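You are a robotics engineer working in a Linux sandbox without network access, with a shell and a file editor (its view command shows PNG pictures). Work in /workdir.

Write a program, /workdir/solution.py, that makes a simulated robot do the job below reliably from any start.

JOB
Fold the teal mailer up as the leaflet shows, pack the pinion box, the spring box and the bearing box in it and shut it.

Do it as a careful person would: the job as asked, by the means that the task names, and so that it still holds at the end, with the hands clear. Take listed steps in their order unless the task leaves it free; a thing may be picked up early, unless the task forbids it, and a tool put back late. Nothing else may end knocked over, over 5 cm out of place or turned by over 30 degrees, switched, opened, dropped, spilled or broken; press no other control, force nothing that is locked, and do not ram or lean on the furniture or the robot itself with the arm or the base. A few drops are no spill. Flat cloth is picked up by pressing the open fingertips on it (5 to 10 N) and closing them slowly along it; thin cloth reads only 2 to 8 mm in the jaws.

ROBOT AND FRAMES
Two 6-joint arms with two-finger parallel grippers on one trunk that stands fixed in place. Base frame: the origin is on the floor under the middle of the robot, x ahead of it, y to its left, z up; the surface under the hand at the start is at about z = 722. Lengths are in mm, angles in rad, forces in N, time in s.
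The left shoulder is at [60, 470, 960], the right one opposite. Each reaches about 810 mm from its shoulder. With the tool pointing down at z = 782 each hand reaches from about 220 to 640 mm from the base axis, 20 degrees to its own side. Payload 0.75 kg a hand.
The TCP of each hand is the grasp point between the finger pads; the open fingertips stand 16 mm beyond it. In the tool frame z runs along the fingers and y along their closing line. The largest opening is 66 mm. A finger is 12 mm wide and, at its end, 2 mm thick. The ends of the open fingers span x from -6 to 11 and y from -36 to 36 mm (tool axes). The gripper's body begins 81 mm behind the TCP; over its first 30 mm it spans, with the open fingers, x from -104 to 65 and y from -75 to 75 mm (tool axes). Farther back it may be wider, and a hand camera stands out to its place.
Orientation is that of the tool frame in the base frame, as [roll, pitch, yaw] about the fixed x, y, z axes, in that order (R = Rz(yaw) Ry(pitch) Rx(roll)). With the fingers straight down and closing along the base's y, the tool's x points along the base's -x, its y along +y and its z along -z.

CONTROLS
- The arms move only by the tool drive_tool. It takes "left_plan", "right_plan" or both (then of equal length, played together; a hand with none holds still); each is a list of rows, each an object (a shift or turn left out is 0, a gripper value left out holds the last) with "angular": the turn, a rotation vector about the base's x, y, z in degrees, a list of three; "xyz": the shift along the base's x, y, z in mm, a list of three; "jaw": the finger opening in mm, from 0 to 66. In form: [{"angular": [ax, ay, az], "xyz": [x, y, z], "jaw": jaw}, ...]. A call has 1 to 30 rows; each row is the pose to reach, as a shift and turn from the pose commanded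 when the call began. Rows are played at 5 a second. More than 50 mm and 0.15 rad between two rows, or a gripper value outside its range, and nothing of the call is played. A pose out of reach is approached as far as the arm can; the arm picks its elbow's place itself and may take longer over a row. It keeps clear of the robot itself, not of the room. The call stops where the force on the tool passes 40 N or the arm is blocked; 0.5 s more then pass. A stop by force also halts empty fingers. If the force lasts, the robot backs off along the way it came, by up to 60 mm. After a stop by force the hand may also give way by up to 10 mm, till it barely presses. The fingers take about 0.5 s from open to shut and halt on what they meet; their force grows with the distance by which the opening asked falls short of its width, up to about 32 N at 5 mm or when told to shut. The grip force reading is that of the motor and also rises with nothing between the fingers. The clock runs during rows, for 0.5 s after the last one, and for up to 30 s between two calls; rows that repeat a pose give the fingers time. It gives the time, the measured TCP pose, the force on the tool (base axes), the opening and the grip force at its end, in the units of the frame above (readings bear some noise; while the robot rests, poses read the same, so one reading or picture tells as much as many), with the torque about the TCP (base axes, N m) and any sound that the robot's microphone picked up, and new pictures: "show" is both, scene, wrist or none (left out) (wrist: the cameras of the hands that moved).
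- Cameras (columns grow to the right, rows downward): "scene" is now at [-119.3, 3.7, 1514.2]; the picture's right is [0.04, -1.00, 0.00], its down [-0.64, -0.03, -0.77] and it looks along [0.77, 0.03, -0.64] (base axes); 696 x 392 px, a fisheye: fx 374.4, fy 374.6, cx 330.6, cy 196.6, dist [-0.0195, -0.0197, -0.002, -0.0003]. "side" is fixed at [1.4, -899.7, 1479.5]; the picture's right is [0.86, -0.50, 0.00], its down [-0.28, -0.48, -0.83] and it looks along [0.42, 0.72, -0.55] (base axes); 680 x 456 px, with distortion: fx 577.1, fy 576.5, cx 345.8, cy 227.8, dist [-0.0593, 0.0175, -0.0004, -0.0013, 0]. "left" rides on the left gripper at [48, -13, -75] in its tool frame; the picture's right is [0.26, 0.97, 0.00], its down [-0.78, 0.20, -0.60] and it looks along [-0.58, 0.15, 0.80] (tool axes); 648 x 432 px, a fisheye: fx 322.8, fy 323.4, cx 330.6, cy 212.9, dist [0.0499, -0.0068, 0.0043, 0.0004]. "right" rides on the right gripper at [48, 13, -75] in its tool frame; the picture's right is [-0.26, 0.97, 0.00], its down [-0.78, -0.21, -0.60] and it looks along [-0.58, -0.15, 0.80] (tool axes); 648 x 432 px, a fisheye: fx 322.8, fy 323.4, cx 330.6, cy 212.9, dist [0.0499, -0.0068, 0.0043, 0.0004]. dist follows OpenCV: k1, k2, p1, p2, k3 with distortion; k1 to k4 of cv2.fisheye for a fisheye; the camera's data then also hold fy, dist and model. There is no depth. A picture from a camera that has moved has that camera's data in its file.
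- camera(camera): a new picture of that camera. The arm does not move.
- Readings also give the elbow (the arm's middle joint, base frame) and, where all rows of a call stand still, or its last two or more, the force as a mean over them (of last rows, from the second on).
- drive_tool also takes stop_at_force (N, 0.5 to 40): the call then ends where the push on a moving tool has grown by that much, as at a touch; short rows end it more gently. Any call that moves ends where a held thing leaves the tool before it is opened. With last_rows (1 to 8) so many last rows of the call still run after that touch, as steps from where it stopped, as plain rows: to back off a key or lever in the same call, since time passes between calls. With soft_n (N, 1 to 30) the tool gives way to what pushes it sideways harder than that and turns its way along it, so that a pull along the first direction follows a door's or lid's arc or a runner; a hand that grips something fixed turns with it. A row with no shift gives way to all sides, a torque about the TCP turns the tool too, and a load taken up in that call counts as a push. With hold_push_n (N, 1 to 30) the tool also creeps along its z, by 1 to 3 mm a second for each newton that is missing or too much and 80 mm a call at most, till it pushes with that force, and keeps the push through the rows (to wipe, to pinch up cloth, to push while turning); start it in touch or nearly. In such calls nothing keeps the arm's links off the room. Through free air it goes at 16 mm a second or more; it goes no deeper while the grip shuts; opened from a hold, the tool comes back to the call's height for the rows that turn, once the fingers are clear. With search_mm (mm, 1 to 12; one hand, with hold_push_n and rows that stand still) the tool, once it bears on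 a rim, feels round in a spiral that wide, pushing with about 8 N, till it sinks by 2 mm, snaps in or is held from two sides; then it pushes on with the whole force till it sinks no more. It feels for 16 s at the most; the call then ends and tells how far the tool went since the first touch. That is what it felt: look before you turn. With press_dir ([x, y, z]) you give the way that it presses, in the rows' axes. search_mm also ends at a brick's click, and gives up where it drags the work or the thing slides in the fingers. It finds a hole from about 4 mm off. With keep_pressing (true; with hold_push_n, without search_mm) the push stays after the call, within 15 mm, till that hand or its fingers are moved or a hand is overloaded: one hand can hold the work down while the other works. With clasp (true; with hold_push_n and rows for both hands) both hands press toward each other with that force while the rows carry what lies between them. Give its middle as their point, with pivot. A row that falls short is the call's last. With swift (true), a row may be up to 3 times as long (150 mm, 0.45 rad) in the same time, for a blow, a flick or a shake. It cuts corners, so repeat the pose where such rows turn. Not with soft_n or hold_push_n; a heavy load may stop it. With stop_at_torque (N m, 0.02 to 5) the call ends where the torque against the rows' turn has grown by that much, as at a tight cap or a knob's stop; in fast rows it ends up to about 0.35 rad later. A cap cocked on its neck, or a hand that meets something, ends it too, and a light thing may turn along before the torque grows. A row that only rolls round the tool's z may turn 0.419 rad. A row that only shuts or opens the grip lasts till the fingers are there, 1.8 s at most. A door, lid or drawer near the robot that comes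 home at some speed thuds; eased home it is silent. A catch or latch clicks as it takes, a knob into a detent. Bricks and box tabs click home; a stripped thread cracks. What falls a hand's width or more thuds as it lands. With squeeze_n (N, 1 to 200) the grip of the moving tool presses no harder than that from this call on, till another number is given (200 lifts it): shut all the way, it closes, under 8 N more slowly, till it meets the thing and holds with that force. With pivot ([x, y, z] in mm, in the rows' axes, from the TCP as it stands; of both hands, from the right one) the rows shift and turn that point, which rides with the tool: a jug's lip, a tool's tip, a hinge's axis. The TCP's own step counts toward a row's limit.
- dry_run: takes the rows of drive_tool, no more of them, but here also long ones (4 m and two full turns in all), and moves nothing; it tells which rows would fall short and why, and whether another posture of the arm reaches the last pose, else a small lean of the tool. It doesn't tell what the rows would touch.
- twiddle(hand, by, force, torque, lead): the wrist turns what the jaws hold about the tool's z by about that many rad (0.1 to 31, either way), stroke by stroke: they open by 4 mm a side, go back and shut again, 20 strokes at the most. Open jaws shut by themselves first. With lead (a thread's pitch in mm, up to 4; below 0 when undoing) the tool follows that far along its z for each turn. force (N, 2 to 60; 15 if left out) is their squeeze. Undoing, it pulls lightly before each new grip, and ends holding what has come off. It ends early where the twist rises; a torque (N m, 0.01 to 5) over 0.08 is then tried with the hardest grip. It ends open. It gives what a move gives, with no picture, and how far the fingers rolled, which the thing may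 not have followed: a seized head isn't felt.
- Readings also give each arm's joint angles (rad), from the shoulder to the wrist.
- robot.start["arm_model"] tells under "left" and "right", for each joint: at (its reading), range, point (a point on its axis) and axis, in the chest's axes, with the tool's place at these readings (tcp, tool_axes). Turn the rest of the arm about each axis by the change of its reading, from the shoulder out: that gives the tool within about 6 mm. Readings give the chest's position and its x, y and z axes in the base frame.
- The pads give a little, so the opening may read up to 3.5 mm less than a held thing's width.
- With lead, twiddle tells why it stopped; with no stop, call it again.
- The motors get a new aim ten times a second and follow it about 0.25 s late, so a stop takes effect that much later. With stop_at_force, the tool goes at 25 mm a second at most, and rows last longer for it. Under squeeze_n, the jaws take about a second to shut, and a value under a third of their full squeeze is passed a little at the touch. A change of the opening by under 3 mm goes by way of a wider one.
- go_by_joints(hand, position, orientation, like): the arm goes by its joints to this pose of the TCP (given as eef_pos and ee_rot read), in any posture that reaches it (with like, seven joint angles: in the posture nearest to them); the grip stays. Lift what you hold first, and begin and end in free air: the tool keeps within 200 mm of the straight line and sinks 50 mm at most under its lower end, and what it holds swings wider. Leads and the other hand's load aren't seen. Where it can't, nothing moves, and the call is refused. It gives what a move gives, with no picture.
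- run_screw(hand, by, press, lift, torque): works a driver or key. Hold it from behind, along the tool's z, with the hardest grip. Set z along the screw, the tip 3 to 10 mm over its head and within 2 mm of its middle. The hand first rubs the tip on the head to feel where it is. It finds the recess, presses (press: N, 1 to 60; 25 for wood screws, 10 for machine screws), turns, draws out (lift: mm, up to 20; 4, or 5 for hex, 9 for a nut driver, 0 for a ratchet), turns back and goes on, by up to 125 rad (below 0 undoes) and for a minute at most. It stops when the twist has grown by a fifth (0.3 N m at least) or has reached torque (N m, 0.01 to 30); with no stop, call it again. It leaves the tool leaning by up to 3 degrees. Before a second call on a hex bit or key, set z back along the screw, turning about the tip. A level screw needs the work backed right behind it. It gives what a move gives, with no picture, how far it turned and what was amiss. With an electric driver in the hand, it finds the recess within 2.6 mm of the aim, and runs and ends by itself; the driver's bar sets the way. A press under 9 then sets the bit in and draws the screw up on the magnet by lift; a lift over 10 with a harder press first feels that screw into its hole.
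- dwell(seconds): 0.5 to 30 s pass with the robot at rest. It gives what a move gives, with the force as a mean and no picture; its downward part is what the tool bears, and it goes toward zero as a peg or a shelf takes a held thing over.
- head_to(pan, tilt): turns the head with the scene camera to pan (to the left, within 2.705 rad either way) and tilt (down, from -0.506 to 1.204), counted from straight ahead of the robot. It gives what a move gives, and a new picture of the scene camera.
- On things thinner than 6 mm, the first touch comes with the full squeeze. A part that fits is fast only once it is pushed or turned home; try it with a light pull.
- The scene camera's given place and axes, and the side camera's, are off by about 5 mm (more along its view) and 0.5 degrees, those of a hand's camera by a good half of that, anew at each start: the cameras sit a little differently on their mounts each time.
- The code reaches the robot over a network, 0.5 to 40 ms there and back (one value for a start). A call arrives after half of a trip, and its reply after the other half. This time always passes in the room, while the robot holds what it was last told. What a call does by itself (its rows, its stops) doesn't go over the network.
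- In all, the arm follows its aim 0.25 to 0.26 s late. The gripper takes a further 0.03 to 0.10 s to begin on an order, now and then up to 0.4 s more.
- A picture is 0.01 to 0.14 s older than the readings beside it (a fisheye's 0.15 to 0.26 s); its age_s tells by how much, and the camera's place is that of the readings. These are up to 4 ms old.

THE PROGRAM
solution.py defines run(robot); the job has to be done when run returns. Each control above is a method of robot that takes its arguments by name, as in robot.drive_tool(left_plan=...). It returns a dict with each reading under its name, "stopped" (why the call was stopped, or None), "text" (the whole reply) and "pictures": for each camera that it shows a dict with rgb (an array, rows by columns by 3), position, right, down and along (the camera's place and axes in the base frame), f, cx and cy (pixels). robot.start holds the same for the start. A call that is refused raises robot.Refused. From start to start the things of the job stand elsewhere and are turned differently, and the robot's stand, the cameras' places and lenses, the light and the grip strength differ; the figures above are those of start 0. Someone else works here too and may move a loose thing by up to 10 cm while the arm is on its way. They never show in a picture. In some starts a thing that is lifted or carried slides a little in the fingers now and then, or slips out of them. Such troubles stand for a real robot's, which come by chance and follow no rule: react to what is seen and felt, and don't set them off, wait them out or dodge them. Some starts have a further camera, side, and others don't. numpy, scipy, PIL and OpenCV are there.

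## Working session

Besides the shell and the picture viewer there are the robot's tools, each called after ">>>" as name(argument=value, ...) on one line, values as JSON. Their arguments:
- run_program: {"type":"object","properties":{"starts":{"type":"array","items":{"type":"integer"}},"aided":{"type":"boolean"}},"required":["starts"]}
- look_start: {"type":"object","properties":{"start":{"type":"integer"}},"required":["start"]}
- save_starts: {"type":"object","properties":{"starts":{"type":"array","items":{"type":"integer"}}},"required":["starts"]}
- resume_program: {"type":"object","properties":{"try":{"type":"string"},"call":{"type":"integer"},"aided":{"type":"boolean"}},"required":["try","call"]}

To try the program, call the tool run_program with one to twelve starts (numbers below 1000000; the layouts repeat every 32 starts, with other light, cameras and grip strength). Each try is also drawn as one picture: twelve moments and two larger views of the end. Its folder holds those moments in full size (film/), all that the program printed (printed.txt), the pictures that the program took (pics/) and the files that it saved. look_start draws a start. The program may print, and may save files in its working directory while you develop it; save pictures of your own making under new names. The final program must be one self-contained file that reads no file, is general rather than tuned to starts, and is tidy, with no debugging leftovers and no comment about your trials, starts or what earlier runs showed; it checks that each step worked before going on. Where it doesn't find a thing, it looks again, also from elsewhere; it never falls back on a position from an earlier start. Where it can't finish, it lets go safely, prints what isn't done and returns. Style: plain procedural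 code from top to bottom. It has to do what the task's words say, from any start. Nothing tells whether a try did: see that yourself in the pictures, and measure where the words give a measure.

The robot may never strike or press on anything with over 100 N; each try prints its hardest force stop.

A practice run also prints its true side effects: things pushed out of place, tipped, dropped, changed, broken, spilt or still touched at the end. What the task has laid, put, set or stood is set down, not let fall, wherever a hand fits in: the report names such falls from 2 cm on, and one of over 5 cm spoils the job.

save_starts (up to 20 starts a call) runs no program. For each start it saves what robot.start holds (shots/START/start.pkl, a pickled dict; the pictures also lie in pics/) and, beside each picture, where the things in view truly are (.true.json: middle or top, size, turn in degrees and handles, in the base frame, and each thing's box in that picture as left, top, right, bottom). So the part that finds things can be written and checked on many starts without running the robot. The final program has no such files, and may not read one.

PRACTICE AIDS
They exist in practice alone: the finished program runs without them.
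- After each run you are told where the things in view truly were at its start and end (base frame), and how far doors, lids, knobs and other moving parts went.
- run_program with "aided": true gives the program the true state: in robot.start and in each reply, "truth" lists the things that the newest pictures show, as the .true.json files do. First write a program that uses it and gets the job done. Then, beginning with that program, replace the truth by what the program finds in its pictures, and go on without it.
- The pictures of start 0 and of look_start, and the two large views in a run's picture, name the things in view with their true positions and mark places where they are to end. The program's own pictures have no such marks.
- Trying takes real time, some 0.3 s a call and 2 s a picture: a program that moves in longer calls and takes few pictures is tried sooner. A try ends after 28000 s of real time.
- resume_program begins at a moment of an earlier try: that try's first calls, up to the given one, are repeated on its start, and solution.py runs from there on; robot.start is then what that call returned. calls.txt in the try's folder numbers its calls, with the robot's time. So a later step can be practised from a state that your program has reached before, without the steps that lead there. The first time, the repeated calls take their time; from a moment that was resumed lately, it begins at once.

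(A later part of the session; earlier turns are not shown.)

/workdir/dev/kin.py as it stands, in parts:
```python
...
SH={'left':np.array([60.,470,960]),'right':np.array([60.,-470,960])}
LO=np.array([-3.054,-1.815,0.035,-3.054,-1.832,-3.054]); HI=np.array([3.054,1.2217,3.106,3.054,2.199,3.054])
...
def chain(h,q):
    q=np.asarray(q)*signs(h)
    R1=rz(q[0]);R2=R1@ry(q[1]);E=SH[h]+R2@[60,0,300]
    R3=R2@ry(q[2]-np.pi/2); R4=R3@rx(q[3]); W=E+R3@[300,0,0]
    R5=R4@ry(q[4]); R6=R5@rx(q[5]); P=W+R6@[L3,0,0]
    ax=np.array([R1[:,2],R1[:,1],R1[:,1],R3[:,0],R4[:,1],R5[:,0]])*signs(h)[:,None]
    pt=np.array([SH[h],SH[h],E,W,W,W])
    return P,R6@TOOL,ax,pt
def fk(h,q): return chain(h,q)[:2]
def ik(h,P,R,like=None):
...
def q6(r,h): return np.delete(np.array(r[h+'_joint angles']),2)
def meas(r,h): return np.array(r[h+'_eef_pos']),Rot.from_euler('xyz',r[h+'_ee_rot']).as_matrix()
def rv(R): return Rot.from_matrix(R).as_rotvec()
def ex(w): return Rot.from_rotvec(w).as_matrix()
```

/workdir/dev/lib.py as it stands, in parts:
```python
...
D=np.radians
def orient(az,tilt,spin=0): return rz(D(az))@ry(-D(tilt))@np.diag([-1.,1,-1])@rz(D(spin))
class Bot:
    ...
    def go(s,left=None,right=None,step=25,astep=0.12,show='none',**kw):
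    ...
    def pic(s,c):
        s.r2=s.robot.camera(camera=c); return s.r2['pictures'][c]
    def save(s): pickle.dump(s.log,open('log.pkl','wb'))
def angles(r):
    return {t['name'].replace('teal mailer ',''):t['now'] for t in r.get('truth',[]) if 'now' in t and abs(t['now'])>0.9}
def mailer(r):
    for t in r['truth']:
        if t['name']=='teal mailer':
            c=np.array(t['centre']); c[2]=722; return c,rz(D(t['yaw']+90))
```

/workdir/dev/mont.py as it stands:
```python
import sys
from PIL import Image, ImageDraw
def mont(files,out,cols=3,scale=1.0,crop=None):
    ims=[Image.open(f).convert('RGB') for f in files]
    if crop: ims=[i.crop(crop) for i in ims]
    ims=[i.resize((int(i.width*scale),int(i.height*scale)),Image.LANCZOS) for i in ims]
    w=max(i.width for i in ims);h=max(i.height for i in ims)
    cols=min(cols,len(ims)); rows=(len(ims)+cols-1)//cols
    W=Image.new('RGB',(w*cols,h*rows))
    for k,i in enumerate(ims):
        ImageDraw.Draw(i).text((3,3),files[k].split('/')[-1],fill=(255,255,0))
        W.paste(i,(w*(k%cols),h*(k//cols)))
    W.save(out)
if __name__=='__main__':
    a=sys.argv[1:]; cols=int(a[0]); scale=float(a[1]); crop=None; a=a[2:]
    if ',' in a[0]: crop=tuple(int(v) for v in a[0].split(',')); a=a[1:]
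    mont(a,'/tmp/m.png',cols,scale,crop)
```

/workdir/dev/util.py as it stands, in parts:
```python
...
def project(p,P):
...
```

```bash
cd /workdir; cat >> dev/lib.py <<'E'
def skew(v): return np.array([[0,-v[2],v[1]],[v[2],0,-v[0]],[-v[1],v[0],0]])
CAL={}
def devcal(s):
    out=pickle.load(open('/workdir/dev/cal1.pkl','rb'))
    for h in SH:
        X=[];y=[]
        for a in out[s,h]:
            P,R,ax,pt=chain(h,a[0]); J=np.vstack([np.cross(ax,P-pt).T,ax.T*200])
            X.append(np.hstack([J*0.03,np.vstack([R,np.zeros((3,3))])*3,np.vstack([skew(R@[48,0,-75])@R,R*200])*0.006])); y.append(np.r_[a[3]-a[1],rv(a[4]@a[2].T)*200])
        X=np.vstack(X);y=np.concatenate(y); x=np.linalg.solve(X.T@X+np.eye(12),X.T@y); CAL[h]=(x[:6]*0.03,x[6:9]*3,x[9:]*0.006)
def to_read(h,P,R,like=None):
    q=ik(h,np.array(P,float),R,like)
    if q is None: raise Exception('unreachable %s %s'%(h,P))
    if (q<LO).any() or (q>HI).any(): print('LIMIT',h,np.round(P),np.round(q,2))
    return fk(h,q-CAL[h][0])
def to_true(h,r):
    P,R=meas(r,h); return fk(h,ik(h,P,R,q6(r,h))+CAL[h][0])
def true_pic(h,r,p):
    P,R=meas(r,h); Pt,Rt=to_true(h,r); q=dict(p); M=Rt@ex(CAL[h][2])@R.T
    q['position']=Pt+Rt@(R.T@(p['position']-P)+CAL[h][1])
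    for k in ('right','down','along'): q[k]=M@p[k]
    return q
E
cat > solution.py <<'E'
import sys; sys.path.insert(0,'/workdir/dev')
from lib import *
def run(robot):
    b=Bot(robot); devcal(7); np.set_printoptions(suppress=True,precision=1)
    b.go(left=[([330,300,980],orient(-90,0))],step=40)
    b.go(left=[(to_read('left',[330,110,880],orient(-90,45,0)))],step=40)
    out=[]
    for spin,jaw in ((0,0),(0,66),(90,0),(90,66),(180,0)):
        b.go(right=[(*to_read('right',[330,-80,860],orient(-10,0,-spin)),jaw)]+[(None,None)]*3,step=40)
        p=b.pic('left'); out.append((true_pic('left',b.r2,p),to_true('right',b.r2),jaw))
    pickle.dump(out,open('fing.pkl','wb'))
    b.go(left=[([330,350,980],orient(-90,0))],step=40)
    R=orient(90,50,90)
    for P in ([284,-30,790],[284,-10,760],[300,-10,760],[300,-10,763],[300,-7,763],[297,-7,760]):
        T=to_read('right',P,R); b.go(right=[T])
        for i in range(5):
            Pm,Rm=meas(b.r,'right'); e=T[0]-Pm; print(P,i,e,np.degrees(rv(T[1]@Rm.T)),b.cmd['right'][0]-T[0],b.r['right_ft_force'])
            if i==0: b.go(right=[(None,None)]); continue
            if i<4: b.go(right=[(b.cmd['right'][0]+e,ex(rv(T[1]@Rm.T))@b.cmd['right'][1])])
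E
```

```text
(no output)
```

>>> run_program(starts=[7])

```text
start 7: the program crashed; ended at 8 s after 4 calls; force stops 0; side effects: none; picture: runs/005_start7/film.png
truly, at the start (base frame, mm): teal mailer middle [361.0, 133.0, 723.0], turned -87.0 degrees; pinion box middle [329.0, -163.0, 734.0], turned -90.0 degrees; teal mailer inside top [365.0, 134.0, 725.0], turned -87.0 degrees; spring box middle [409.0, -164.0, 734.0], turned -90.0 degrees; bearing box middle [487.0, -165.0, 734.0], turned -90.0 degrees; order tray middle [409.0, -164.0, 728.0], turned -90.0 degrees; teal mailer right inner wall middle [372.0, -47.0, 723.0], turned to -0.0 degrees (shut 90.0, open 0.0); green club t-shirt middle [417.0, -344.0, 748.0], its own corners (two of the hem, then the upper outer ends) [[523.0, -395.0, 724.0], [429.0, -300.0, 724.0], [426.0, -331.0, 728.0], [461.0, -433.0, 723.0]], the middle of its top edge [351.0, -328.0, 726.0], 22% lying open; teal mailer right wall top middle [370.0, -14.0, 723.0], turned to -0.0 degrees (shut 90.0, open 0.0); teal mailer right outer wall middle [368.0, 20.0, 723.0], turned to -0.0 degrees (shut 90.0, open 0.0); teal mailer front wall middle [280.0, 129.0, 723.0], turned to 0.0 degrees (shut 90.0, open 0.0); teal mailer right back ear middle [448.0, 36.0, 723.0], turned to 0.0 degrees (shut 90.0, open 0.0); teal mailer right front ear middle [287.0, 27.0, 723.0], turned to -0.0 degrees (shut 90.0, open 0.0); teal mailer left front ear middle [275.0, 231.0, 723.0], turned to -0.0 degrees (shut 90.0, open 0.0); teal mailer back wall middle [443.0, 138.0, 723.0], turned to -0.0 degrees (shut 90.0, open 0.0); teal mailer left outer wall middle [355.0, 247.0, 723.0], turned to -0.0 degrees (shut 90.0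, open 0.0)
truly, at the end (base frame, mm): teal mailer middle [361.0, 133.0, 723.0], turned -87.0 degrees; pinion box middle [329.0, -163.0, 734.0], turned -90.0 degrees; teal mailer inside top [365.0, 134.0, 725.0], turned -87.0 degrees; spring box middle [409.0, -164.0, 734.0], turned -90.0 degrees; bearing box middle [487.0, -165.0, 734.0], turned -90.0 degrees; teal mailer right inner wall middle [372.0, -47.0, 723.0], turned to -0.0 degrees (shut 90.0, open 0.0); teal mailer right wall top middle [370.0, -14.0, 723.0], turned to -0.0 degrees (shut 90.0, open 0.0); teal mailer front wall middle [280.0, 129.0, 723.0], turned to 0.0 degrees (shut 90.0, open 0.0); teal mailer right outer wall middle [368.0, 20.0, 723.0], turned to -0.0 degrees (shut 90.0, open 0.0); order tray middle [409.0, -164.0, 728.0], turned -90.0 degrees; teal mailer right front ear middle [287.0, 27.0, 723.0], turned to -0.0 degrees (shut 90.0, open 0.0); teal mailer back wall middle [443.0, 138.0, 723.0], turned to -0.0 degrees (shut 90.0, open 0.0); teal mailer left front ear middle [275.0, 231.0, 723.0], turned to -0.0 degrees (shut 90.0, open 0.0); teal mailer left outer wall middle [355.0, 247.0, 723.0], turned to -0.0 degrees (shut 90.0, open 0.0); teal mailer right back ear middle [448.0, 36.0, 723.0], turned to 0.0 degrees (shut 90.0, open 0.0); teal mailer left back ear middle [436.0, 240.0, 723.0], turned to 0.0 degrees (shut 90.0, open 0.0)
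truly, parts that move: teal mailer right inner wall turns from 90 (shut) to 0 (open) degrees: -0 at the start, -0 to -0 on the way, -0 at the end; teal mailer right wall top turns from 90 (shut) to 0 (open) degrees: -0 at the start, -0 to -0 on the way, -0 at the end; teal mailer right outer wall turns from 90 (shut) to 0 (open) degrees: -0 at the start, -0 to -0 on the way, -0 at the end; teal mailer front wall turns from 90 (shut) to 0 (open) degrees: 0 at the start, 0 to 0 on the way, 0 at the end; teal mailer right back ear turns from 90 (shut) to 0 (open) degrees: 0 at the start, 0 to 0 on the way, 0 at the end; teal mailer right front ear turns from 90 (shut) to 0 (open) degrees: -0 at the start, -0 to -0 on the way, -0 at the end; teal mailer left front ear turns from 90 (shut) to 0 (open) degrees: -0 at the start, -0 to -0 on the way, -0 at the end; teal mailer back wall turns from 90 (shut) to 0 (open) degrees: -0 at the start, -0 to -0 on the way, -0 at the end
Traceback (most recent call last):
  File "solution.py", line 10, in run
    p=b.pic('left'); out.append((true_pic('left',b.r2,p),to_true('right',b.r2),jaw))
                                 ~~~~~~~~^^^^^^^^^^^^^^^
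  File "/workdir/dev/lib.py", line 70, in true_pic
    P,R=meas(r,h); Pt,Rt=to_true(h,r); q=dict(p); M=Rt@ex(CAL[h][2])@R.T
        ~~~~^^^^^
  File "/workdir/dev/kin.py", line 34, in meas
    def meas(r,h): return np.array(r[h+'_eef_pos']),Rot.from_euler('xyz',r[h+'_ee_rot']).as_matrix()
                                   ~^^^^^^^^^^^^^^
KeyError: 'left_eef_pos'
```

```bash
cd /workdir; sed -i 's/b\.r2/b.r/g' solution.py
```

```text
(no output)
```

>>> run_program(starts=[7], aided=true)

```text
start 7: the program ran to its end; ended at 47 s after 43 calls; force stops 0; side effects: none; picture: runs/006_start7/film.png
truly, at the start (base frame, mm): teal mailer middle [361.0, 133.0, 723.0], turned -87.0 degrees; pinion box middle [329.0, -163.0, 734.0], turned -90.0 degrees; teal mailer inside top [365.0, 134.0, 725.0], turned -87.0 degrees; spring box middle [409.0, -164.0, 734.0], turned -90.0 degrees; bearing box middle [487.0, -165.0, 734.0], turned -90.0 degrees; order tray middle [409.0, -164.0, 728.0], turned -90.0 degrees; teal mailer right inner wall middle [372.0, -47.0, 723.0], turned to -0.0 degrees (shut 90.0, open 0.0); green club t-shirt middle [417.0, -344.0, 748.0], its own corners (two of the hem, then the upper outer ends) [[523.0, -395.0, 724.0], [429.0, -300.0, 724.0], [426.0, -331.0, 728.0], [461.0, -433.0, 723.0]], the middle of its top edge [351.0, -328.0, 726.0], 22% lying open; teal mailer right wall top middle [370.0, -14.0, 723.0], turned to -0.0 degrees (shut 90.0, open 0.0); teal mailer right outer wall middle [368.0, 20.0, 723.0], turned to -0.0 degrees (shut 90.0, open 0.0); teal mailer front wall middle [280.0, 129.0, 723.0], turned to 0.0 degrees (shut 90.0, open 0.0); teal mailer right back ear middle [448.0, 36.0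, 723.0], turned to 0.0 degrees (shut 90.0, open 0.0); teal mailer right front ear middle [287.0, 27.0, 723.0], turned to -0.0 degrees (shut 90.0, open 0.0); teal mailer left front ear middle [275.0, 231.0, 723.0], turned to -0.0 degrees (shut 90.0, open 0.0); teal mailer back wall middle [443.0, 138.0, 723.0], turned to -0.0 degrees (shut 90.0, open 0.0); teal mailer left outer wall middle [355.0, 247.0, 723.0], turned to -0.0 degrees (shut 90.0, open 0.0)
truly, at the end (base frame, mm): teal mailer middle [361.0, 133.0, 723.0], turned -87.0 degrees; pinion box middle [329.0, -163.0, 734.0], turned -90.0 degrees; teal mailer inside top [365.0, 134.0, 725.0], turned -87.0 degrees; spring box middle [409.0, -164.0, 734.0], turned -90.0 degrees; bearing box middle [487.0, -165.0, 734.0], turned -90.0 degrees; teal mailer right front ear middle [287.0, 27.0, 723.0], turned to -0.0 degrees (shut 90.0, open 0.0); teal mailer right wall top middle [370.0, -14.0, 723.0], turned to -0.0 degrees (shut 90.0, open 0.0); teal mailer right outer wall middle [368.0, 20.0, 723.0], turned to -0.0 degrees (shut 90.0, open 0.0); teal mailer right inner wall middle [372.0, -47.0, 723.0], turned to -0.0 degrees (shut 90.0, open 0.0); teal mailer front wall middle [280.0, 129.0, 723.0], turned to 0.0 degrees (shut 90.0, open 0.0); teal mailer right back ear middle [448.0, 36.0, 723.0], turned to 0.0 degrees (shut 90.0, open 0.0); order tray middle [409.0, -164.0, 728.0], turned -90.0 degrees; teal mailer back wall middle [443.0, 138.0, 723.0], turned to -0.0 degrees (shut 90.0, open 0.0); teal mailer left front ear middle [275.0, 231.0, 723.0], turned to -0.0 degrees (shut 90.0, open 0.0); teal mailer right lid wing middle [529.0, 48.0, 723.0], turned to 0.0 degrees (shut 90.0, open 0.0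); teal mailer left outer wall middle [355.0, 247.0, 723.0], turned to -0.0 degrees (shut 90.0, open 0.0)
truly, parts that move: teal mailer right inner wall turns from 90 (shut) to 0 (open) degrees: -0 at the start, -0 to -0 on the way, -0 at the end; teal mailer right wall top turns from 90 (shut) to 0 (open) degrees: -0 at the start, -0 to -0 on the way, -0 at the end; teal mailer right outer wall turns from 90 (shut) to 0 (open) degrees: -0 at the start, -0 to -0 on the way, -0 at the end; teal mailer front wall turns from 90 (shut) to 0 (open) degrees: 0 at the start, 0 to 0 on the way, 0 at the end; teal mailer right back ear turns from 90 (shut) to 0 (open) degrees: 0 at the start, 0 to 0 on the way, 0 at the end; teal mailer right front ear turns from 90 (shut) to 0 (open) degrees: -0 at the start, -0 to -0 on the way, -0 at the end; teal mailer left front ear turns from 90 (shut) to 0 (open) degrees: -0 at the start, -0 to -0 on the way, -0 at the end; teal mailer back wall turns from 90 (shut) to 0 (open) degrees: -0 at the start, -0 to -0 on the way, -0 at the end
[284, -30, 790] 0 [0.4 4.2 5.8] [ 0.6 -0.5  0.6] [0. 0. 0.] [5.2, 5.9, -6.0]
[284, -30, 790] 1 [0.1 4.2 5.7] [ 0.6 -0.6  0.8] [0. 0. 0.] [4.8, 5.0, -6.4]
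[284, -30, 790] 2 [1.7 2.6 2.4] [ 0.5 -0.   0.1] [0.1 4.2 5.7] [-0.8, -0.4, -5.4]
[284, -30, 790] 3 [ 0.8 -0.   0.2] [ 0.2 -0.  -0. ] [1.8 6.8 8. ] [0.0, -1.8, -4.6]
[284, -30, 790] 4 [ 0.4 -0.5 -0.6] [-0.1 -0.2  0.1] [2.6 6.8 8.2] [0.5, 0.7, -4.1]
[284, -10, 760] 0 [-0.1  5.9 -1.4] [ 0.2 -0.1  1. ] [0. 0. 0.] [-2.5, -5.8, 5.3]
[284, -10, 760] 1 [-0.4  5.6 -1.1] [ 0.  -0.1  1.1] [0. 0. 0.] [-2.4, -5.6, 4.9]
[284, -10, 760] 2 [-0.2  0.3  0.4] [ 0.   0.4 -0.1] [-0.4  5.6 -1.1] [-3.1, -6.1, 2.8]
[284, -10, 760] 3 [ 0.  -0.4 -0.2] [ 0.2 -0.2  0.1] [-0.5  5.8 -0.7] [-3.5, -6.4, 3.8]
[284, -10, 760] 4 [ 1.2 -0.9 -0.1] [-0.1 -0.3 -0.1] [-0.5  5.4 -0.9] [-3.3, -5.1, 5.9]
[300, -10, 760] 0 [ 5.2  3.  -1.5] [-0.   0.1  0.5] [0. 0. 0.] [-4.8, -4.4, 2.6]
[300, -10, 760] 1 [ 5.4  2.7 -1.6] [0.1 0.1 0.2] [0. 0. 0.] [-4.4, -5.1, 3.1]
[300, -10, 760] 2 [ 0.5 -0.2 -0.9] [0.  0.2 0.2] [ 5.4  2.7 -1.6] [-5.1, -4.8, 3.7]
[300, -10, 760] 3 [-0.6 -0.2  1.4] [ 0.2  0.1 -0.1] [ 5.8  2.5 -2.6] [-5.4, -4.6, 4.5]
[300, -10, 760] 4 [-1.1 -0.9  0.2] [-0.2 -0.1 -0.1] [ 5.2  2.3 -1.2] [-1.2, -1.0, 2.9]
[300, -10, 763] 0 [0.2 6.  6.9] [ 0.6 -0.5  1.3] [0. 0. 0.] [5.0, 5.8, -6.8]
[300, -10, 763] 1 [0.6 5.9 6.7] [ 0.6 -0.5  1.3] [0. 0. 0.] [5.0, 4.4, -8.5]
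[300, -10, 763] 2 [2.2 3.7 3.5] [ 0.8 -0.3 -0.1] [0.6 5.9 6.7] [-0.7, -1.2, -6.2]
[300, -10, 763] 3 [-0.2 -0.5 -0.6] [ 0.   0.1 -0.2] [ 2.8  9.6 10.1] [1.1, -0.7, -3.5]
[300, -10, 763] 4 [-0.8 -1.2 -1.4] [-0.3  0.1  0.3] [2.6 9.2 9.5] [1.0, 0.4, -3.2]
[300, -7, 763] 0 [-1.6  4.4  1.2] [0.4 0.2 0.7] [0. 0. 0.] [3.4, 3.6, -2.9]
[300, -7, 763] 1 [-1.5  4.5  1.4] [0.4 0.2 0.8] [0. 0. 0.] [3.2, 3.0, -3.9]
[300, -7, 763] 2 [2.4 2.1 0.6] [ 0.2 -0.4  0.5] [-1.5  4.5  1.4] [-2.0, -2.7, 2.3]
[300, -7, 763] 3 [ 0.2 -2.8 -3.3] [-0.4  0.5 -0.5] [0.9 6.7 2. ] [-4.4, -6.6, 4.0]
[300, -7, 763] 4 [ 0.9 -2.5 -2. ] [-0.3 -0.1 -0.4] [ 1.1  3.9 -1.4] [-2.5, -3.7, 3.8]
[297, -7, 760] 0 [-2.   3.1 -0.8] [-0.1  0.1  1. ] [0. 0. 0.] [3.3, 2.7, -0.8]
[297, -7, 760] 1 [-1.9  3.2 -0.7] [-0.1 -0.   1.2] [0. 0. 0.] [4.0, 2.8, -0.6]
[297, -7, 760] 2 [ 1.5  2.2 -0.2] [ 0.3  0.3 -0.1] [-1.9  3.2 -0.7] [-2.8, -5.6, 2.8]
[297, -7, 760] 3 [ 0.3 -0.8 -0.9] [-0.1  0.1 -0.2] [-0.3  5.4 -0.8] [-3.4, -6.0, 3.8]
[297, -7, 760] 4 [ 0.4 -0.8 -0.5] [-0.1  0.1 -0.2] [ 0.   4.5 -1.7] [-3.6, -4.7, 3.8]
```

```bash
cd /workdir; cat > /tmp/s.py <<'E'
import sys; sys.path.insert(0,'/workdir/dev')
from util import *
out=pickle.load(open('runs/006_start7/fing.pkl','rb')); ims=[]; s=3
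for k in (0,2,3):
    p,(P,R),jaw=out[k]; ax=0 if k<2 else 1
    A,Z=np.meshgrid(np.arange(-110,100,1/s),np.arange(-170,30,1/s))
    W=P+A[...,None]*R[:,ax]+Z[...,None]*R[:,2]
    uv=project(p,W).astype(np.float32); im=cv2.remap(p['rgb'],uv[...,0],uv[...,1],cv2.INTER_CUBIC)
    im=(255*(im/255.)**0.6).astype(np.uint8)
    for a in range(-100,100,20): cv2.line(im,((a+110)*s,0),((a+110)*s,600),(255,0,0) if a==0 else (255,150,150),1); cv2.putText(im,str(a),((a+110)*s,12),0,0.4,(255,0,0))
    for a in range(-160,30,20): cv2.line(im,(0,(a+170)*s),(630,(a+170)*s),(255,0,0) if a==0 else (255,150,150),1); cv2.putText(im,str(a),(0,(a+170)*s),0,0.4,(255,0,0))
    print(np.round((p['position']-P)@R)); ims.append(im)
Image.fromarray(np.hstack(ims)).save('/tmp/a.png')
E
python3 /tmp/s.py
```

```text
[ 54. 279. -44.]
[-278.   55.  -42.]
[-278.   55.  -42.]
```

View /tmp/a.png

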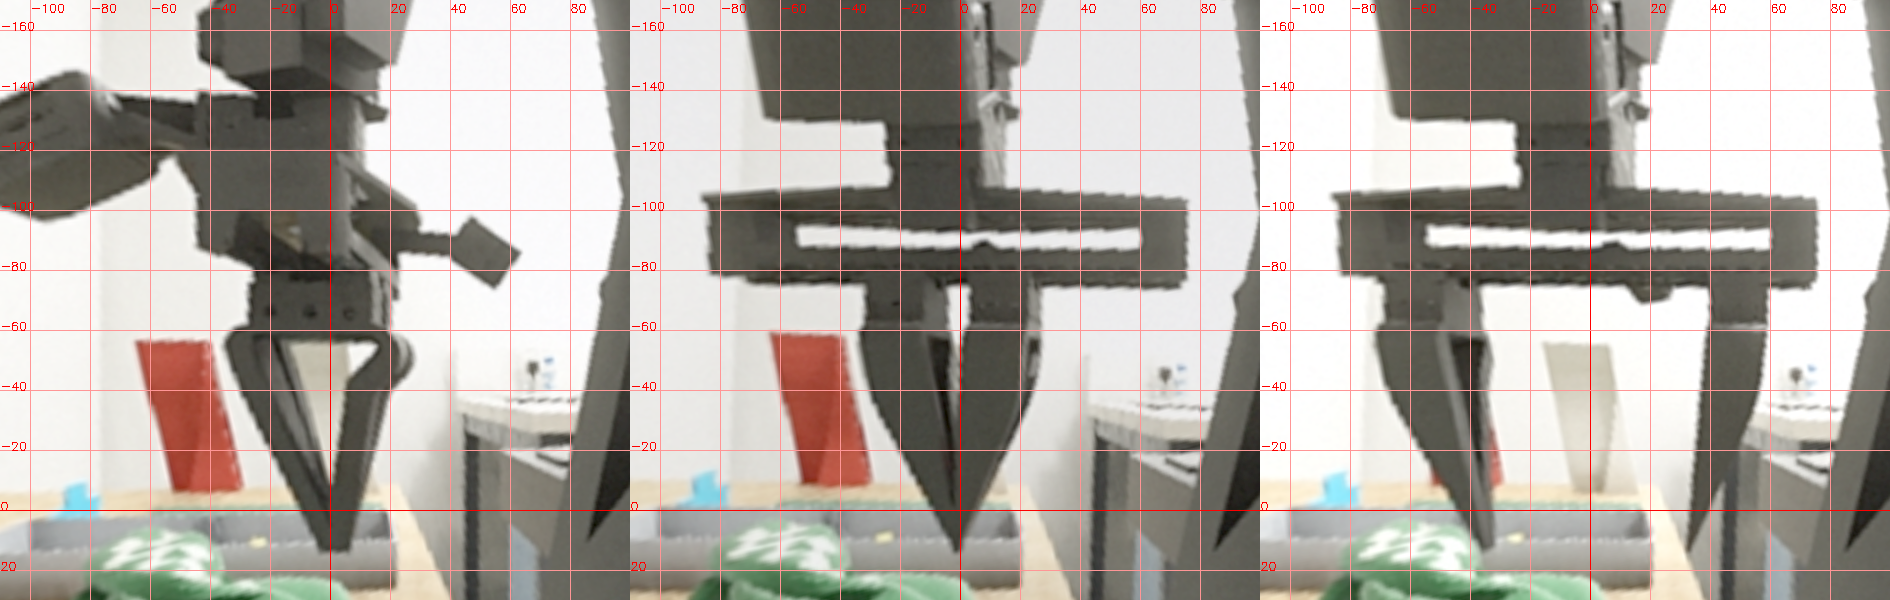

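```bash
cd /workdir; cat >> dev/lib.py <<'E'
class Dev(Bot):
    """true-pose moves of a point 'tip' (tool frame) in the mailer frame"""
    def __init__(s,robot,cal):
        super().__init__(robot); devcal(cal); s.tip={h:np.array([2,0,16.]) for h in SH}; s.off={h:(np.zeros(3),np.zeros(3)) for h in SH}
        s.c,s.M=np.zeros(3),np.eye(3); s.Rl={}
        np.set_printoptions(suppress=True,precision=1,linewidth=200)
    def frame(s):
        m=mailer(s.r)
        if m: s.c,s.M=m
    def rd(s,h,p,R=None,jaw=None):
        if R is None: R=s.Rl.get(h) if h in s.Rl else s.M.T@to_true(h,s.r)[1]
        s.Rl[h]=R; Rw=s.M@R; P=s.c+s.M@np.array(p,float)-Rw@s.tip[h]
        return (*to_read(h,P,Rw,q6(s.r,h)),jaw)
    def where(s,h):
        P,R=to_true(h,s.r); return s.M.T@(P+R@s.tip[h]-s.c)
    def mv(s,h,way,**kw):
        return s.go(**{h:[s.rd(h,*w) for w in way]},**kw)
    def put(s,h,p,R=None,jaw=None,n=2,tol=1.0,**kw):
        T=s.rd(h,p,R,jaw); s.go(**{h:[T]},**kw)
        for i in range(n):
            Pm,Rm=meas(s.r,h); e=T[0]-Pm
            if np.linalg.norm(e)<tol: break
            s.go(**{h:[(s.cmd[h][0]+e,ex(rv(T[1]@Rm.T))@s.cmd[h][1])]})
    def rel(s,h,ds,jaw=None,**kw):
        P=s.cmd[h][0]; return s.go(**{h:[(P+s.M@np.array(d,float),None,jaw) for d in ds]},**kw)
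    def say(s,t,h='right'):
        m=mailer(s.r); mm=(np.round(s.M.T@(m[0]-s.c))[:2],round(np.degrees(rv(m[1]@s.M.T))[2])) if m else None
        tl=[t['tilt'] for t in s.r['truth'] if t['name']=='teal mailer']
        print(t,s.where(h),'F',np.round(s.M.T@s.r[h+'_ft_force']),'j',s.r[h+'_gripper_width'],angles(s.r),mm,tl,flush=True)
E
cat > solution.py <<'E'
import sys; sys.path.insert(0,'/workdir/dev')
from lib import *
def run(robot):
    b=Dev(robot,7); b.frame()
    b.go(right=[([330,-250,980],None)],step=40)
    b.put('left',[0,-20,15],orient(-60,25,0),0,step=40)
    b.go(left=[(None,None)]*8,hold_push_n=10,keep_pressing=True); b.say('hold','left')
    J=30; b.tip['right']=np.array([2,-J/2,16])
    b.mv('right',[([25,-218,90],orient(90,55,90),J)],step=40)
    b.put('right',[25,-218,6])
    b.pic('side'); b.pic('right')
    b.say('pre')
    b.rel('right',[[0,0,-12]],step=4); b.say('down')
    for i in range(6):
        b.rel('right',[[0,5,0]],step=5); b.say('in')
    b.pic('right')
    for i in range(4):
        b.rel('right',[[0,1,5]],step=5); b.say('up')
    b.pic('right'); b.pic('side')
    for a in (20,40,60,80):
        b.mv('right',[([25,-83-115*np.cos(D(a)),115*np.sin(D(a))],)],step=10); b.say('arc%d'%a)
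    b.pic('side')
    b.mv('right',[([25,-190,130],)],step=15); b.say('back')
    robot.dwell(seconds=5); b.go(right=[(None,None)]); b.say('later')
    b.pic('side')
E
```

```text
(no output)
```

>>> run_program(starts=[7], aided=true)

```text
start 7: the program ran to its end; ended at 34 s after 34 calls; force stops 1, the hardest at 40 N; side effects: mailer is still touched; picture: runs/007_start7/film.png
truly, at the start (base frame, mm): teal mailer middle [361.0, 133.0, 723.0], turned -87.0 degrees; pinion box middle [329.0, -163.0, 734.0], turned -90.0 degrees; teal mailer inside top [365.0, 134.0, 725.0], turned -87.0 degrees; spring box middle [409.0, -164.0, 734.0], turned -90.0 degrees; bearing box middle [487.0, -165.0, 734.0], turned -90.0 degrees; order tray middle [409.0, -164.0, 728.0], turned -90.0 degrees; teal mailer right inner wall middle [372.0, -47.0, 723.0], turned to -0.0 degrees (shut 90.0, open 0.0); green club t-shirt middle [417.0, -344.0, 748.0], its own corners (two of the hem, then the upper outer ends) [[523.0, -395.0, 724.0], [429.0, -300.0, 724.0], [426.0, -331.0, 728.0], [461.0, -433.0, 723.0]], the middle of its top edge [351.0, -328.0, 726.0], 22% lying open; teal mailer right wall top middle [370.0, -14.0, 723.0], turned to -0.0 degrees (shut 90.0, open 0.0); teal mailer right outer wall middle [368.0, 20.0, 723.0], turned to -0.0 degrees (shut 90.0, open 0.0); teal mailer front wall middle [280.0, 129.0, 723.0], turned to 0.0 degrees (shut 90.0, open 0.0); teal mailer right back ear middle [448.0, 36.0, 723.0], turned to 0.0 degrees (shut 90.0, open 0.0); teal mailer right front ear middle [287.0, 27.0, 723.0], turned to -0.0 degrees (shut 90.0, open 0.0); teal mailer left front ear middle [275.0, 231.0, 723.0], turned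 to -0.0 degrees (shut 90.0, open 0.0); teal mailer back wall middle [443.0, 138.0, 723.0], turned to -0.0 degrees (shut 90.0, open 0.0); teal mailer left outer wall middle [355.0, 247.0, 723.0], turned to -0.0 degrees (shut 90.0, open 0.0)
truly, at the end (base frame, mm): teal mailer middle [366.0, 127.0, 723.0], turned -86.0 degrees; pinion box middle [340.0, -156.0, 734.0], turned -90.0 degrees; teal mailer inside top [370.0, 127.0, 725.0], turned -86.0 degrees; spring box middle [421.0, -155.0, 734.0], turned -90.0 degrees; bearing box middle [498.0, -156.0, 734.0], turned -90.0 degrees; teal mailer front wall middle [285.0, 122.0, 724.0], turned to 0.0 degrees (shut 90.0, open 0.0); teal mailer back wall middle [448.0, 132.0, 723.0], turned to 0.0 degrees (shut 90.0, open 0.0); teal mailer right outer wall middle [373.0, 13.0, 724.0], turned to 0.0 degrees (shut 90.0, open 0.0); teal mailer right front ear middle [292.0, 19.0, 724.0], turned to 0.0 degrees (shut 90.0, open 0.0); teal mailer right back ear middle [453.0, 30.0, 724.0], turned to 0.0 degrees (shut 90.0, open 0.0); teal mailer left outer wall middle [359.0, 241.0, 724.0], turned to 0.0 degrees (shut 90.0, open 0.0); teal mailer right wall top middle [375.0, -21.0, 724.0], turned to -0.0 degrees (shut 90.0, open 0.0); teal mailer right inner wall middle [378.0, -54.0, 724.0], turned to -0.0 degrees (shut 90.0, open 0.0); teal mailer left front ear middle [279.0, 224.0, 724.0], turned to 0.0 degrees (shut 90.0, open 0.0); teal mailer left back ear middle [440.0, 234.0, 724.0], turned to 0.0 degrees (shut 90.0, open 0.0); teal mailer left wall top middle [357.0, 274.0, 724.0], turned to 0.0 degrees (shut 90.0, open 0.0)
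truly, parts that move: teal mailer right inner wall turns from 90 (shut) to 0 (open) degrees: -0 at the start, -0 to -0 on the way, -0 at the end; teal mailer right wall top turns from 90 (shut) to 0 (open) degrees: -0 at the start, -0 to -0 on the way, -0 at the end; teal mailer right outer wall turns from 90 (shut) to 0 (open) degrees: -0 at the start, -0 to -0 on the way, 0 at the end; teal mailer front wall turns from 90 (shut) to 0 (open) degrees: 0 at the start, 0 to 0 on the way, 0 at the end; teal mailer right back ear turns from 90 (shut) to 0 (open) degrees: 0 at the start, 0 to 0 on the way, 0 at the end; teal mailer right front ear turns from 90 (shut) to 0 (open) degrees: -0 at the start, -0 to -0 on the way, 0 at the end; teal mailer left front ear turns from 90 (shut) to 0 (open) degrees: -0 at the start, -0 to -0 on the way, 0 at the end; teal mailer back wall turns from 90 (shut) to 0 (open) degrees: -0 at the start, -0 to -0 on the way, 0 at the end
hold [  4.2 -22.5   6.6] F [-6.  9. 14.] j 0.0 {} (array([ 4., -4.]), 1) [0]
pre [  30.4 -212.    18. ] F [-11.  -4.  35.] j 30.1 {} (array([ 5., -6.]), 1) [0]
STOP stopped in row 2 (right hand): the force on the tool passed its limit at 40 N (the readings are from after the stop); the commanded pose is now the measured one
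down [  31.  -211.8   19.8] F [-2. -2.  3.] j 30.1 {} (array([ 5., -6.]), 1) [0]
in [  32.  -209.8   20.4] F [-6. -4.  4.] j 30.1 {} (array([ 5., -6.]), 1) [0]
in [  31.6 -204.8   20.1] F [-6. -5.  4.] j 30.1 {} (array([ 5., -6.]), 1) [0]
in [  32. -200.   20.] F [-6. -5.  5.] j 30.1 {} (array([ 5., -6.]), 1) [0]
in [  31.4 -194.8   20.6] F [-6. -6.  5.] j 30.1 {} (array([ 5., -6.]), 1) [0]
in [  31.6 -190.2   20.2] F [-6. -5.  4.] j 30.1 {} (array([ 5., -6.]), 1) [0]
in [  32.2 -185.1   20.2] F [-6. -4.  5.] j 30.1 {} (array([ 5., -6.]), 1) [0]
up [  31.5 -185.2   19.6] F [-2. -2. -2.] j 30.1 {} (array([ 5., -6.]), 1) [0]
up [  29.9 -185.3   18.8] F [ 1. -0. -5.] j 30.1 {} (array([ 5., -6.]), 1) [0]
up [  30.  -183.5   22.7] F [ 4.  1. -7.] j 30.1 {} (array([ 5., -6.]), 1) [0]
up [  30.7 -180.9   30.3] F [ 5.  2. -8.] j 30.1 {} (array([ 5., -6.]), 1) [0]
arc20 [  21.  -189.8   30.5] F [ 5.  5. -8.] j 30.1 {} (array([ 5., -6.]), 1) [0]
arc40 [  22.5 -176.5   60.1] F [-0. -1. -6.] j 30.1 {} (array([ 5., -6.]), 1) [0]
arc60 [  23.2 -144.6   83.3] F [-0. -0. -6.] j 30.1 {} (array([ 5., -6.]), 1) [0]
arc80 [  27.5 -106.2  110.5] F [-8. -8.  3.] j 30.1 {} (array([ 5., -6.]), 1) [0]
back [  25.4 -188.8  120.2] F [ 8.  5. -5.] j 30.1 {} (array([ 5., -6.]), 1) [0]
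later [  24.8 -189.3  121. ] F [ 7.  5. -4.] j 30.1 {} (array([ 5., -6.]), 1) [0]
```

```bash
cd /workdir/runs/007_start7/pics; ls *.png | tr '\n' ' '; python3 /workdir/dev/mont.py 3 1 $(ls *.png | grep -v 000_ | head -3)
```

```text
000_left.png 000_right.png 000_scene.png 000_side.png 012_side.png 013_right.png 022_right.png 027_right.png 028_side.png 034_side.png 039_side.png 
```

View /tmp/m.png

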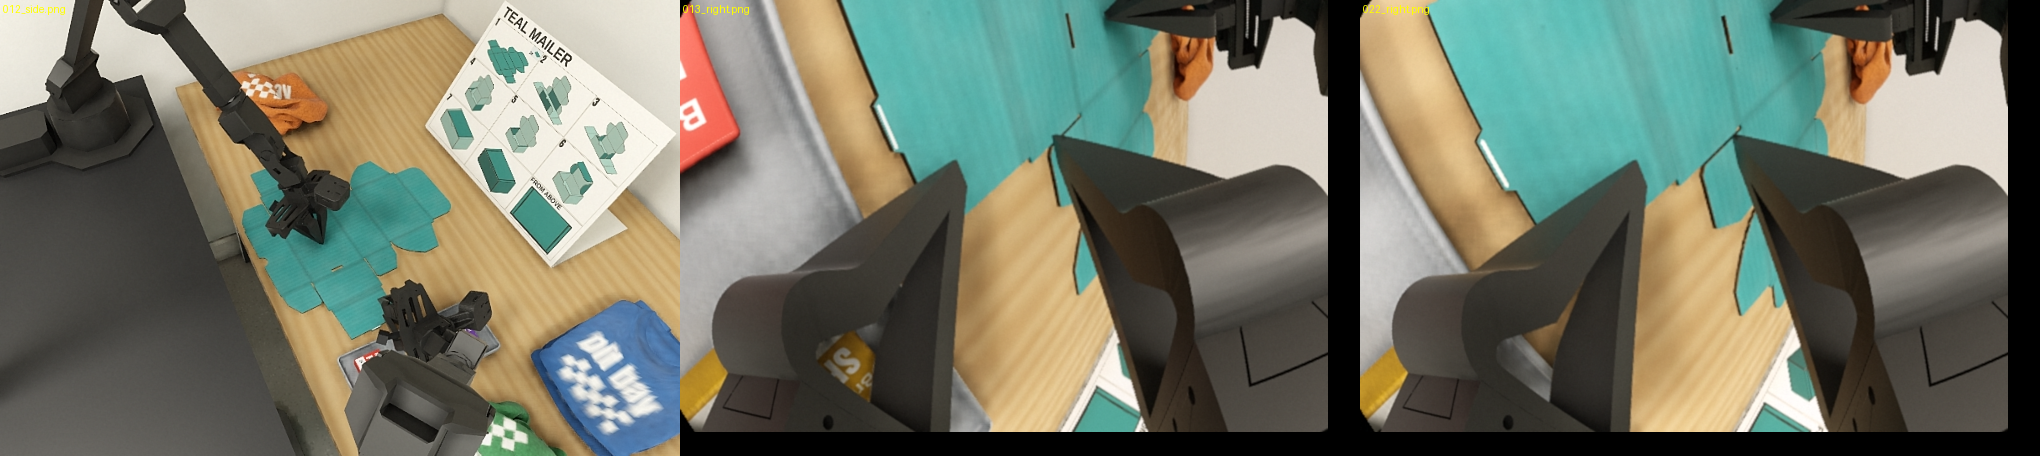

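```bash
cd /workdir; cat > /tmp/s.py <<'E'
import sys; sys.path.insert(0,'/workdir/dev')
from util import *; from lib import *
np.set_printoptions(suppress=True,linewidth=200,precision=2)
import matplotlib
E
cat > /tmp/s.py <<'E'
import sys; sys.path.insert(0,'/workdir/dev')
from util import *; from lib import *
np.set_printoptions(suppress=True,linewidth=200,precision=2)
def grav(h,q):
    P,R,ax,pt=chain(h,q); g=np.array([0,0,-1.])
    T=lambda c,j0:np.array([ax[j]@np.cross(c-pt[j],g) if j<=j0 else 0 for j in range(6)])/1000
    return np.array([T(pt[2],1),T(pt[3],2),T(P,5),T(P-100*R[:,0],5)-T(P,5)]).T
for run in ['004_start7','004_start27']:
  L=pickle.load(open(f'runs/{run}/log.pkl','rb'))
  for h in SH:
    prev=None;A=[];G=[]
    for cmd,r,pics in L:
        qm=q6(r,h); qm=ik(h,*meas(r,h),like=qm); qc=ik(h,*cmd[h],like=qm)
        if h in pics:
            P,R,ax,pt=chain(h,qm); tau=np.cross(ax,P-pt)@r[h+'_ft_force']/1000+ax@r[h+'_ft_torque']
            qb=ik(h,cmd[h][0]+0.1*(prev[0]-cmd[h][0]),ex(0.1*rv(prev[1]@cmd[h][1].T))@cmd[h][1],like=qm) if prev else qc
            A.append(np.r_[(qm-qc)*1000,tau,(qc-qb)*10]);G.append(grav(h,qm))
        prev=cmd[h]
    A=np.array(A);G=np.array(G); print(run,h)
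    for j in range(6):
        X=np.c_[A[:,6+j],np.ones(len(A)),G[:,j]]; x=np.linalg.lstsq(X,A[:,j],rcond=None)[0]
        X2=np.c_[np.tanh(A[:,12+j]/0.03),np.ones(len(A)),G[:,j]]; x2=np.linalg.lstsq(X2,A[:,j],rcond=None)[0]
        print('  ',j,x,round((A[:,j]-X@x).std(),1),'|',x2,round((A[:,j]-X2@x2).std(),1),round(A[:,j].std(),1))
E
python3 /tmp/s.py
```

```text
004_start7 left
   0 [ 5.66 -4.05  0.    0.    0.    0.  ] 8.4 | [-3.98 -3.94  0.    0.    0.    0.  ] 7.9 8.8
   1 [   6.1   -32.05 -178.88  137.76    0.09  -37.58] 10.1 | [ -12.88  -41.6   -36.57  237.22 -114.06   -9.54] 7.2 13.8
   2 [   3.54   -7.4     0.   -195.4   210.33   20.12] 13.9 | [  -9.17  -11.31   -0.   -171.46  205.55   19.12] 13.8 16.7
   3 [  10.16   11.92    0.      0.    565.89 -308.38] 18.1 | [   0.96   12.49   -0.      0.    579.35 -321.53] 18.2 27.9
   4 [  -2.42   21.37   -0.      0.     39.13 -139.98] 21.4 | [   1.76   18.19    0.      0.    116.09 -131.71] 21.6 22.7
   5 [ 37.7  -12.35   0.     0.     0.   985.91] 21.0 | [ -0.74 -11.94   0.     0.    -0.   942.49] 21.3 29.9
004_start7 right
   0 [ 4.19 -6.59  0.    0.    0.    0.  ] 7.4 | [-4.34 -6.25  0.    0.    0.    0.  ] 6.6 7.7
   1 [   4.19  108.86 -151.56  -18.25  -73.15 -262.77] 13.4 | [ -14.     53.94   64.75   -9.19  -68.64 -179.63] 9.1 18.3
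   2 [  1.12 -53.55   0.   -75.78 153.54 395.94] 17.4 | [ -1.35 -64.17  -0.   -15.09 135.84 406.55] 17.6 25.1
   3 [   2.5    15.16   -0.      0.    356.72 -224.7 ] 14.4 | [  -1.63   14.27    0.      0.    331.76 -234.6 ] 14.3 21.1
   4 [   1.01   37.73    0.      0.     51.5  -473.48] 18.9 | [   1.89   37.19   -0.      0.     53.05 -467.15] 19.0 28.6
   5 [ 36.3  -14.11   0.     0.    -0.   511.98] 17.4 | [ -5.32 -13.87   0.     0.     0.   530.93] 17.0 22.5
004_start27 left
   0 [ 0.16 -3.15  0.    0.    0.    0.  ] 9.6 | [-2.46 -3.19  0.    0.    0.    0.  ] 9.3 9.6
   1 [   7.24  -16.52 -143.23  112.21  -10.81  -38.67] 10.1 | [ -13.47  -31.94  -43.74  224.11 -104.9   -24.71] 7.8 14.4
   2 [   2.65  -28.47   -0.   -161.11  225.44   65.87] 16.0 | [  -7.27  -34.89   -0.   -147.31  238.01   62.16] 15.7 18.1
   3 [  53.93   12.45    0.     -0.    523.09 -311.04] 19.7 | [   0.72   12.57    0.      0.    524.06 -355.43] 20.9 30.7
   4 [  -1.38   23.95   -0.      0.     30.31 -180.44] 23.1 | [   0.33   22.68   -0.      0.     63.41 -176.92] 23.2 24.9
   5 [ -56.05  -14.48    0.      0.      0.   1080.5 ] 22.3 | [   2.22  -14.53    0.      0.      0.   1091.02] 22.6 33.1
004_start27 right
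   0 [ 0.72 -6.16  0.    0.    0.    0.  ] 6.1 | [-3.01 -5.89  0.    0.    0.    0.  ] 5.4 6.1
   1 [   4.58   46.98 -202.45   38.89    5.7  -212.43] 12.7 | [ -13.1    20.78  -44.47   12.59   16.91 -138.69] 8.9 16.5
   2 [   0.88   16.74    0.   -115.53  -27.15  344.42] 18.3 | [  -2.09   17.15   -0.   -106.46  -36.57  347.59] 18.4 24.1
   3 [   2.61   17.78    0.      0.    408.51 -163.72] 16.2 | [  -4.34   15.74    0.      0.    352.97 -184.86] 15.9 21.6
   4 [   1.52   36.97    0.      0.     68.39 -417.37] 20.6 | [   2.66   35.61    0.      0.     82.13 -410.09] 20.7 28.0
   5 [-13.81 -14.14   0.     0.    -0.   437.42] 19.9 | [ -6.4  -13.81   0.     0.    -0.   464.43] 18.9 23.2
```

```bash
cd /workdir; cat > /tmp/s.py <<'E'
import sys; sys.path.insert(0,'/workdir/dev')
from util import *; from lib import *
np.set_printoptions(suppress=True,linewidth=200,precision=2)
def grav(h,q):
    P,R,ax,pt=chain(h,q); g=np.array([0,0,-1.])
    T=lambda c,j0:np.array([ax[j]@np.cross(c-pt[j],g) if j<=j0 else 0 for j in range(6)])/1000
    return np.array([T(pt[2],1),T(pt[3],2),T(P,5),T(P-100*R[:,0],5)-T(P,5)]).T
for run in ['004_start7','004_start27']:
  L=pickle.load(open(f'runs/{run}/log.pkl','rb'))
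  for h in SH:
   for mode in ('tau','sign'):
    prev=None;X=[];Y=[];TT=[]
    for cmd,r,pics in L:
        qm=q6(r,h); qm=ik(h,*meas(r,h),like=qm); qc=ik(h,*cmd[h],like=qm)
        if h in pics and prev:
            P,R,ax,pt=chain(h,qm); tau=np.cross(ax,P-pt)@r[h+'_ft_force']/1000+ax@r[h+'_ft_torque']
            qb=ik(h,cmd[h][0]+0.1*(prev[0]-cmd[h][0]),ex(0.1*rv(prev[1]@cmd[h][1].T))@cmd[h][1],like=qm)
            J=np.vstack([np.cross(ax,P-pt).T,ax.T]); Ji=np.linalg.inv(J); G=grav(h,qm)
            X.append(np.c_[Ji[:,:3]*1000,Ji[:,3:]@R,np.diag(tau if mode=='tau' else np.tanh((qc-qb)*10/0.03)),np.diag(G[:,2])[:,1:5],np.diag(G[:,3])[:,3:],np.diag(G[:,1])[:,1:3]]); Y.append((qm-qc)*1000); TT.append(tau)
        prev=cmd[h]
    X=np.vstack(X);Y=np.concatenate(Y); x=np.linalg.lstsq(X,Y,rcond=None)[0]
    print(run,h,mode,x[:6],x[6:12],x[12:].round(),(Y-X@x).reshape(-1,6).std(0).round(1),np.abs(TT).max(0) if mode=='tau' else '')
E
python3 /tmp/s.py
```

```text
004_start7 left tau [  1.9   -0.95   7.79  16.42 -13.95  -2.4 ] [ 5.65  5.28  3.69 -3.35 -1.79 49.39] [ 63.  52. 139.  21. -31.  15. 131. -56.   7.] [3.7 8.4 4.  4.4 3.3 5.2] [1.12 2.64 3.86 0.44 2.98 0.2 ]
004_start7 left sign [  0.21   0.35   9.32  16.77 -15.05  -2.41] [ -4.36 -10.81  -8.62  -1.48  -2.59  -6.24] [-38.  25. 120.   8.  -7.  23.  -0.  86.   3.] [2.3 4.3 4.4 3.7 3.4 4.6] 
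004_start7 right tau [  1.99   1.3    9.67 -15.29 -19.37   0.68] [ 5.57  0.08  2.15 -8.49 -0.19 64.61] [ 134.   39.   76.  -24.    2.   10.   21. -107.   -8.] [ 3.8 13.   6.5  3.7  4.7  4.9] [1.17 3.25 4.33 0.46 3.87 0.18]
004_start7 right sign [  1.95   1.07   9.57 -15.2  -18.79   1.07] [ -3.8  -13.71  -6.96  -0.92  -1.42  -7.29] [121.  22.  79.  -4.  -4.   5.  61. -83.   7.] [3.1 6.8 6.4 4.  4.5 3.7] 
004_start27 left tau [  1.4   -1.85   7.43  18.74 -15.79   0.75] [ 1.03  6.38  3.19 -0.39 -0.29 40.42] [ 99.  19. 142.  88. -27.  11. 175. -84.  17.] [4.6 8.4 4.7 4.4 5.  6.8] [1.1  2.41 4.26 0.28 3.43 0.18]
004_start27 left sign [  0.11  -0.89   8.84  18.95 -17.02   1.21] [ -2.58 -11.93  -7.57  -2.21  -2.34  -4.94] [-5. -1. 91. 54. -5. 23. 92. 60. 14.] [4.  4.2 4.1 3.4 4.3 6.3] 
004_start27 right tau [  1.61   1.55   9.53 -18.2  -13.46   0.56] [  0.74   0.01   2.17 -14.    -0.55  69.  ] [ 187.  -51.   50.  -42.   -8.  -40.   47. -165.  112.] [ 2.9 11.4  5.   4.7  4.5  6.2] [1.39 2.99 4.14 0.37 3.24 0.19]
004_start27 right sign [  2.1    2.06   7.8  -17.37 -14.34   0.82] [ -2.02 -12.65  -5.82  -3.09  -1.44  -6.88] [ 169.  -69.   57.    5.  -15.  -22.   69. -145.  141.] [2.2 4.7 6.1 4.8 4.3 5.3] 
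```

```bash
cd /workdir; cat > solution.py <<'E'
import sys; sys.path.insert(0,'/workdir/dev')
from lib import *
def run(robot):
    b=Bot(robot); rng=np.random.default_rng(1)
    for h in SH: b.cmd[h]=(b.cmd[h][0],np.diag([-1.,1,-1]))
    for h in ('left','right'):
        o='right' if h=='left' else 'left'; sg=1 if h=='left' else -1
        b.go(**{o:[([300,-350*sg,980],orient(0,0))]},step=40)
        n=0
        while n<22:
            P=np.array([rng.uniform(260,520),rng.uniform(-40,320) if h=='left' else rng.uniform(-200,160),rng.uniform(810,900)])
            a0=np.degrees(np.arctan2(*(P-SH[h])[[1,0]]))
            R=orient(a0+rng.uniform(-60,60),rng.uniform(0,45),rng.uniform(-100,100)); q=ik(h,P,R)
            if q is None or (q<LO+0.15).any() or (q>HI-0.15).any() or q[4]<0.45: continue
            n+=1
            b.go(**{h:[(P,R)]},step=40,astep=0.14)
            for k in range(4):
                q=q+rng.choice([-1,1],6)*0.04*(1 if k<3 else 0.3)
                b.go(**{h:[fk(h,q),(None,None),(None,None)]},step=15)
        P=np.array([330,110+40*sg,800]); 
        for spin in (0,90):
            R=orient(-60*sg,30,spin*sg); b.go(**{h:[(P,R)]},step=40)
            for d in ([0,0,-55],[0,0,-65],[0,0,-72],[0,0,-80],[0,0,-86],[5,0,-86],[-5,0,-86],[0,5,-86],[0,-5,-86],[0,0,-76],[0,0,-66],[0,0,0]):
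                b.go(**{h:[(P+d,R),(None,None),(None,None)]},step=10)
    b.save()
E
```

```text
(no output)
```

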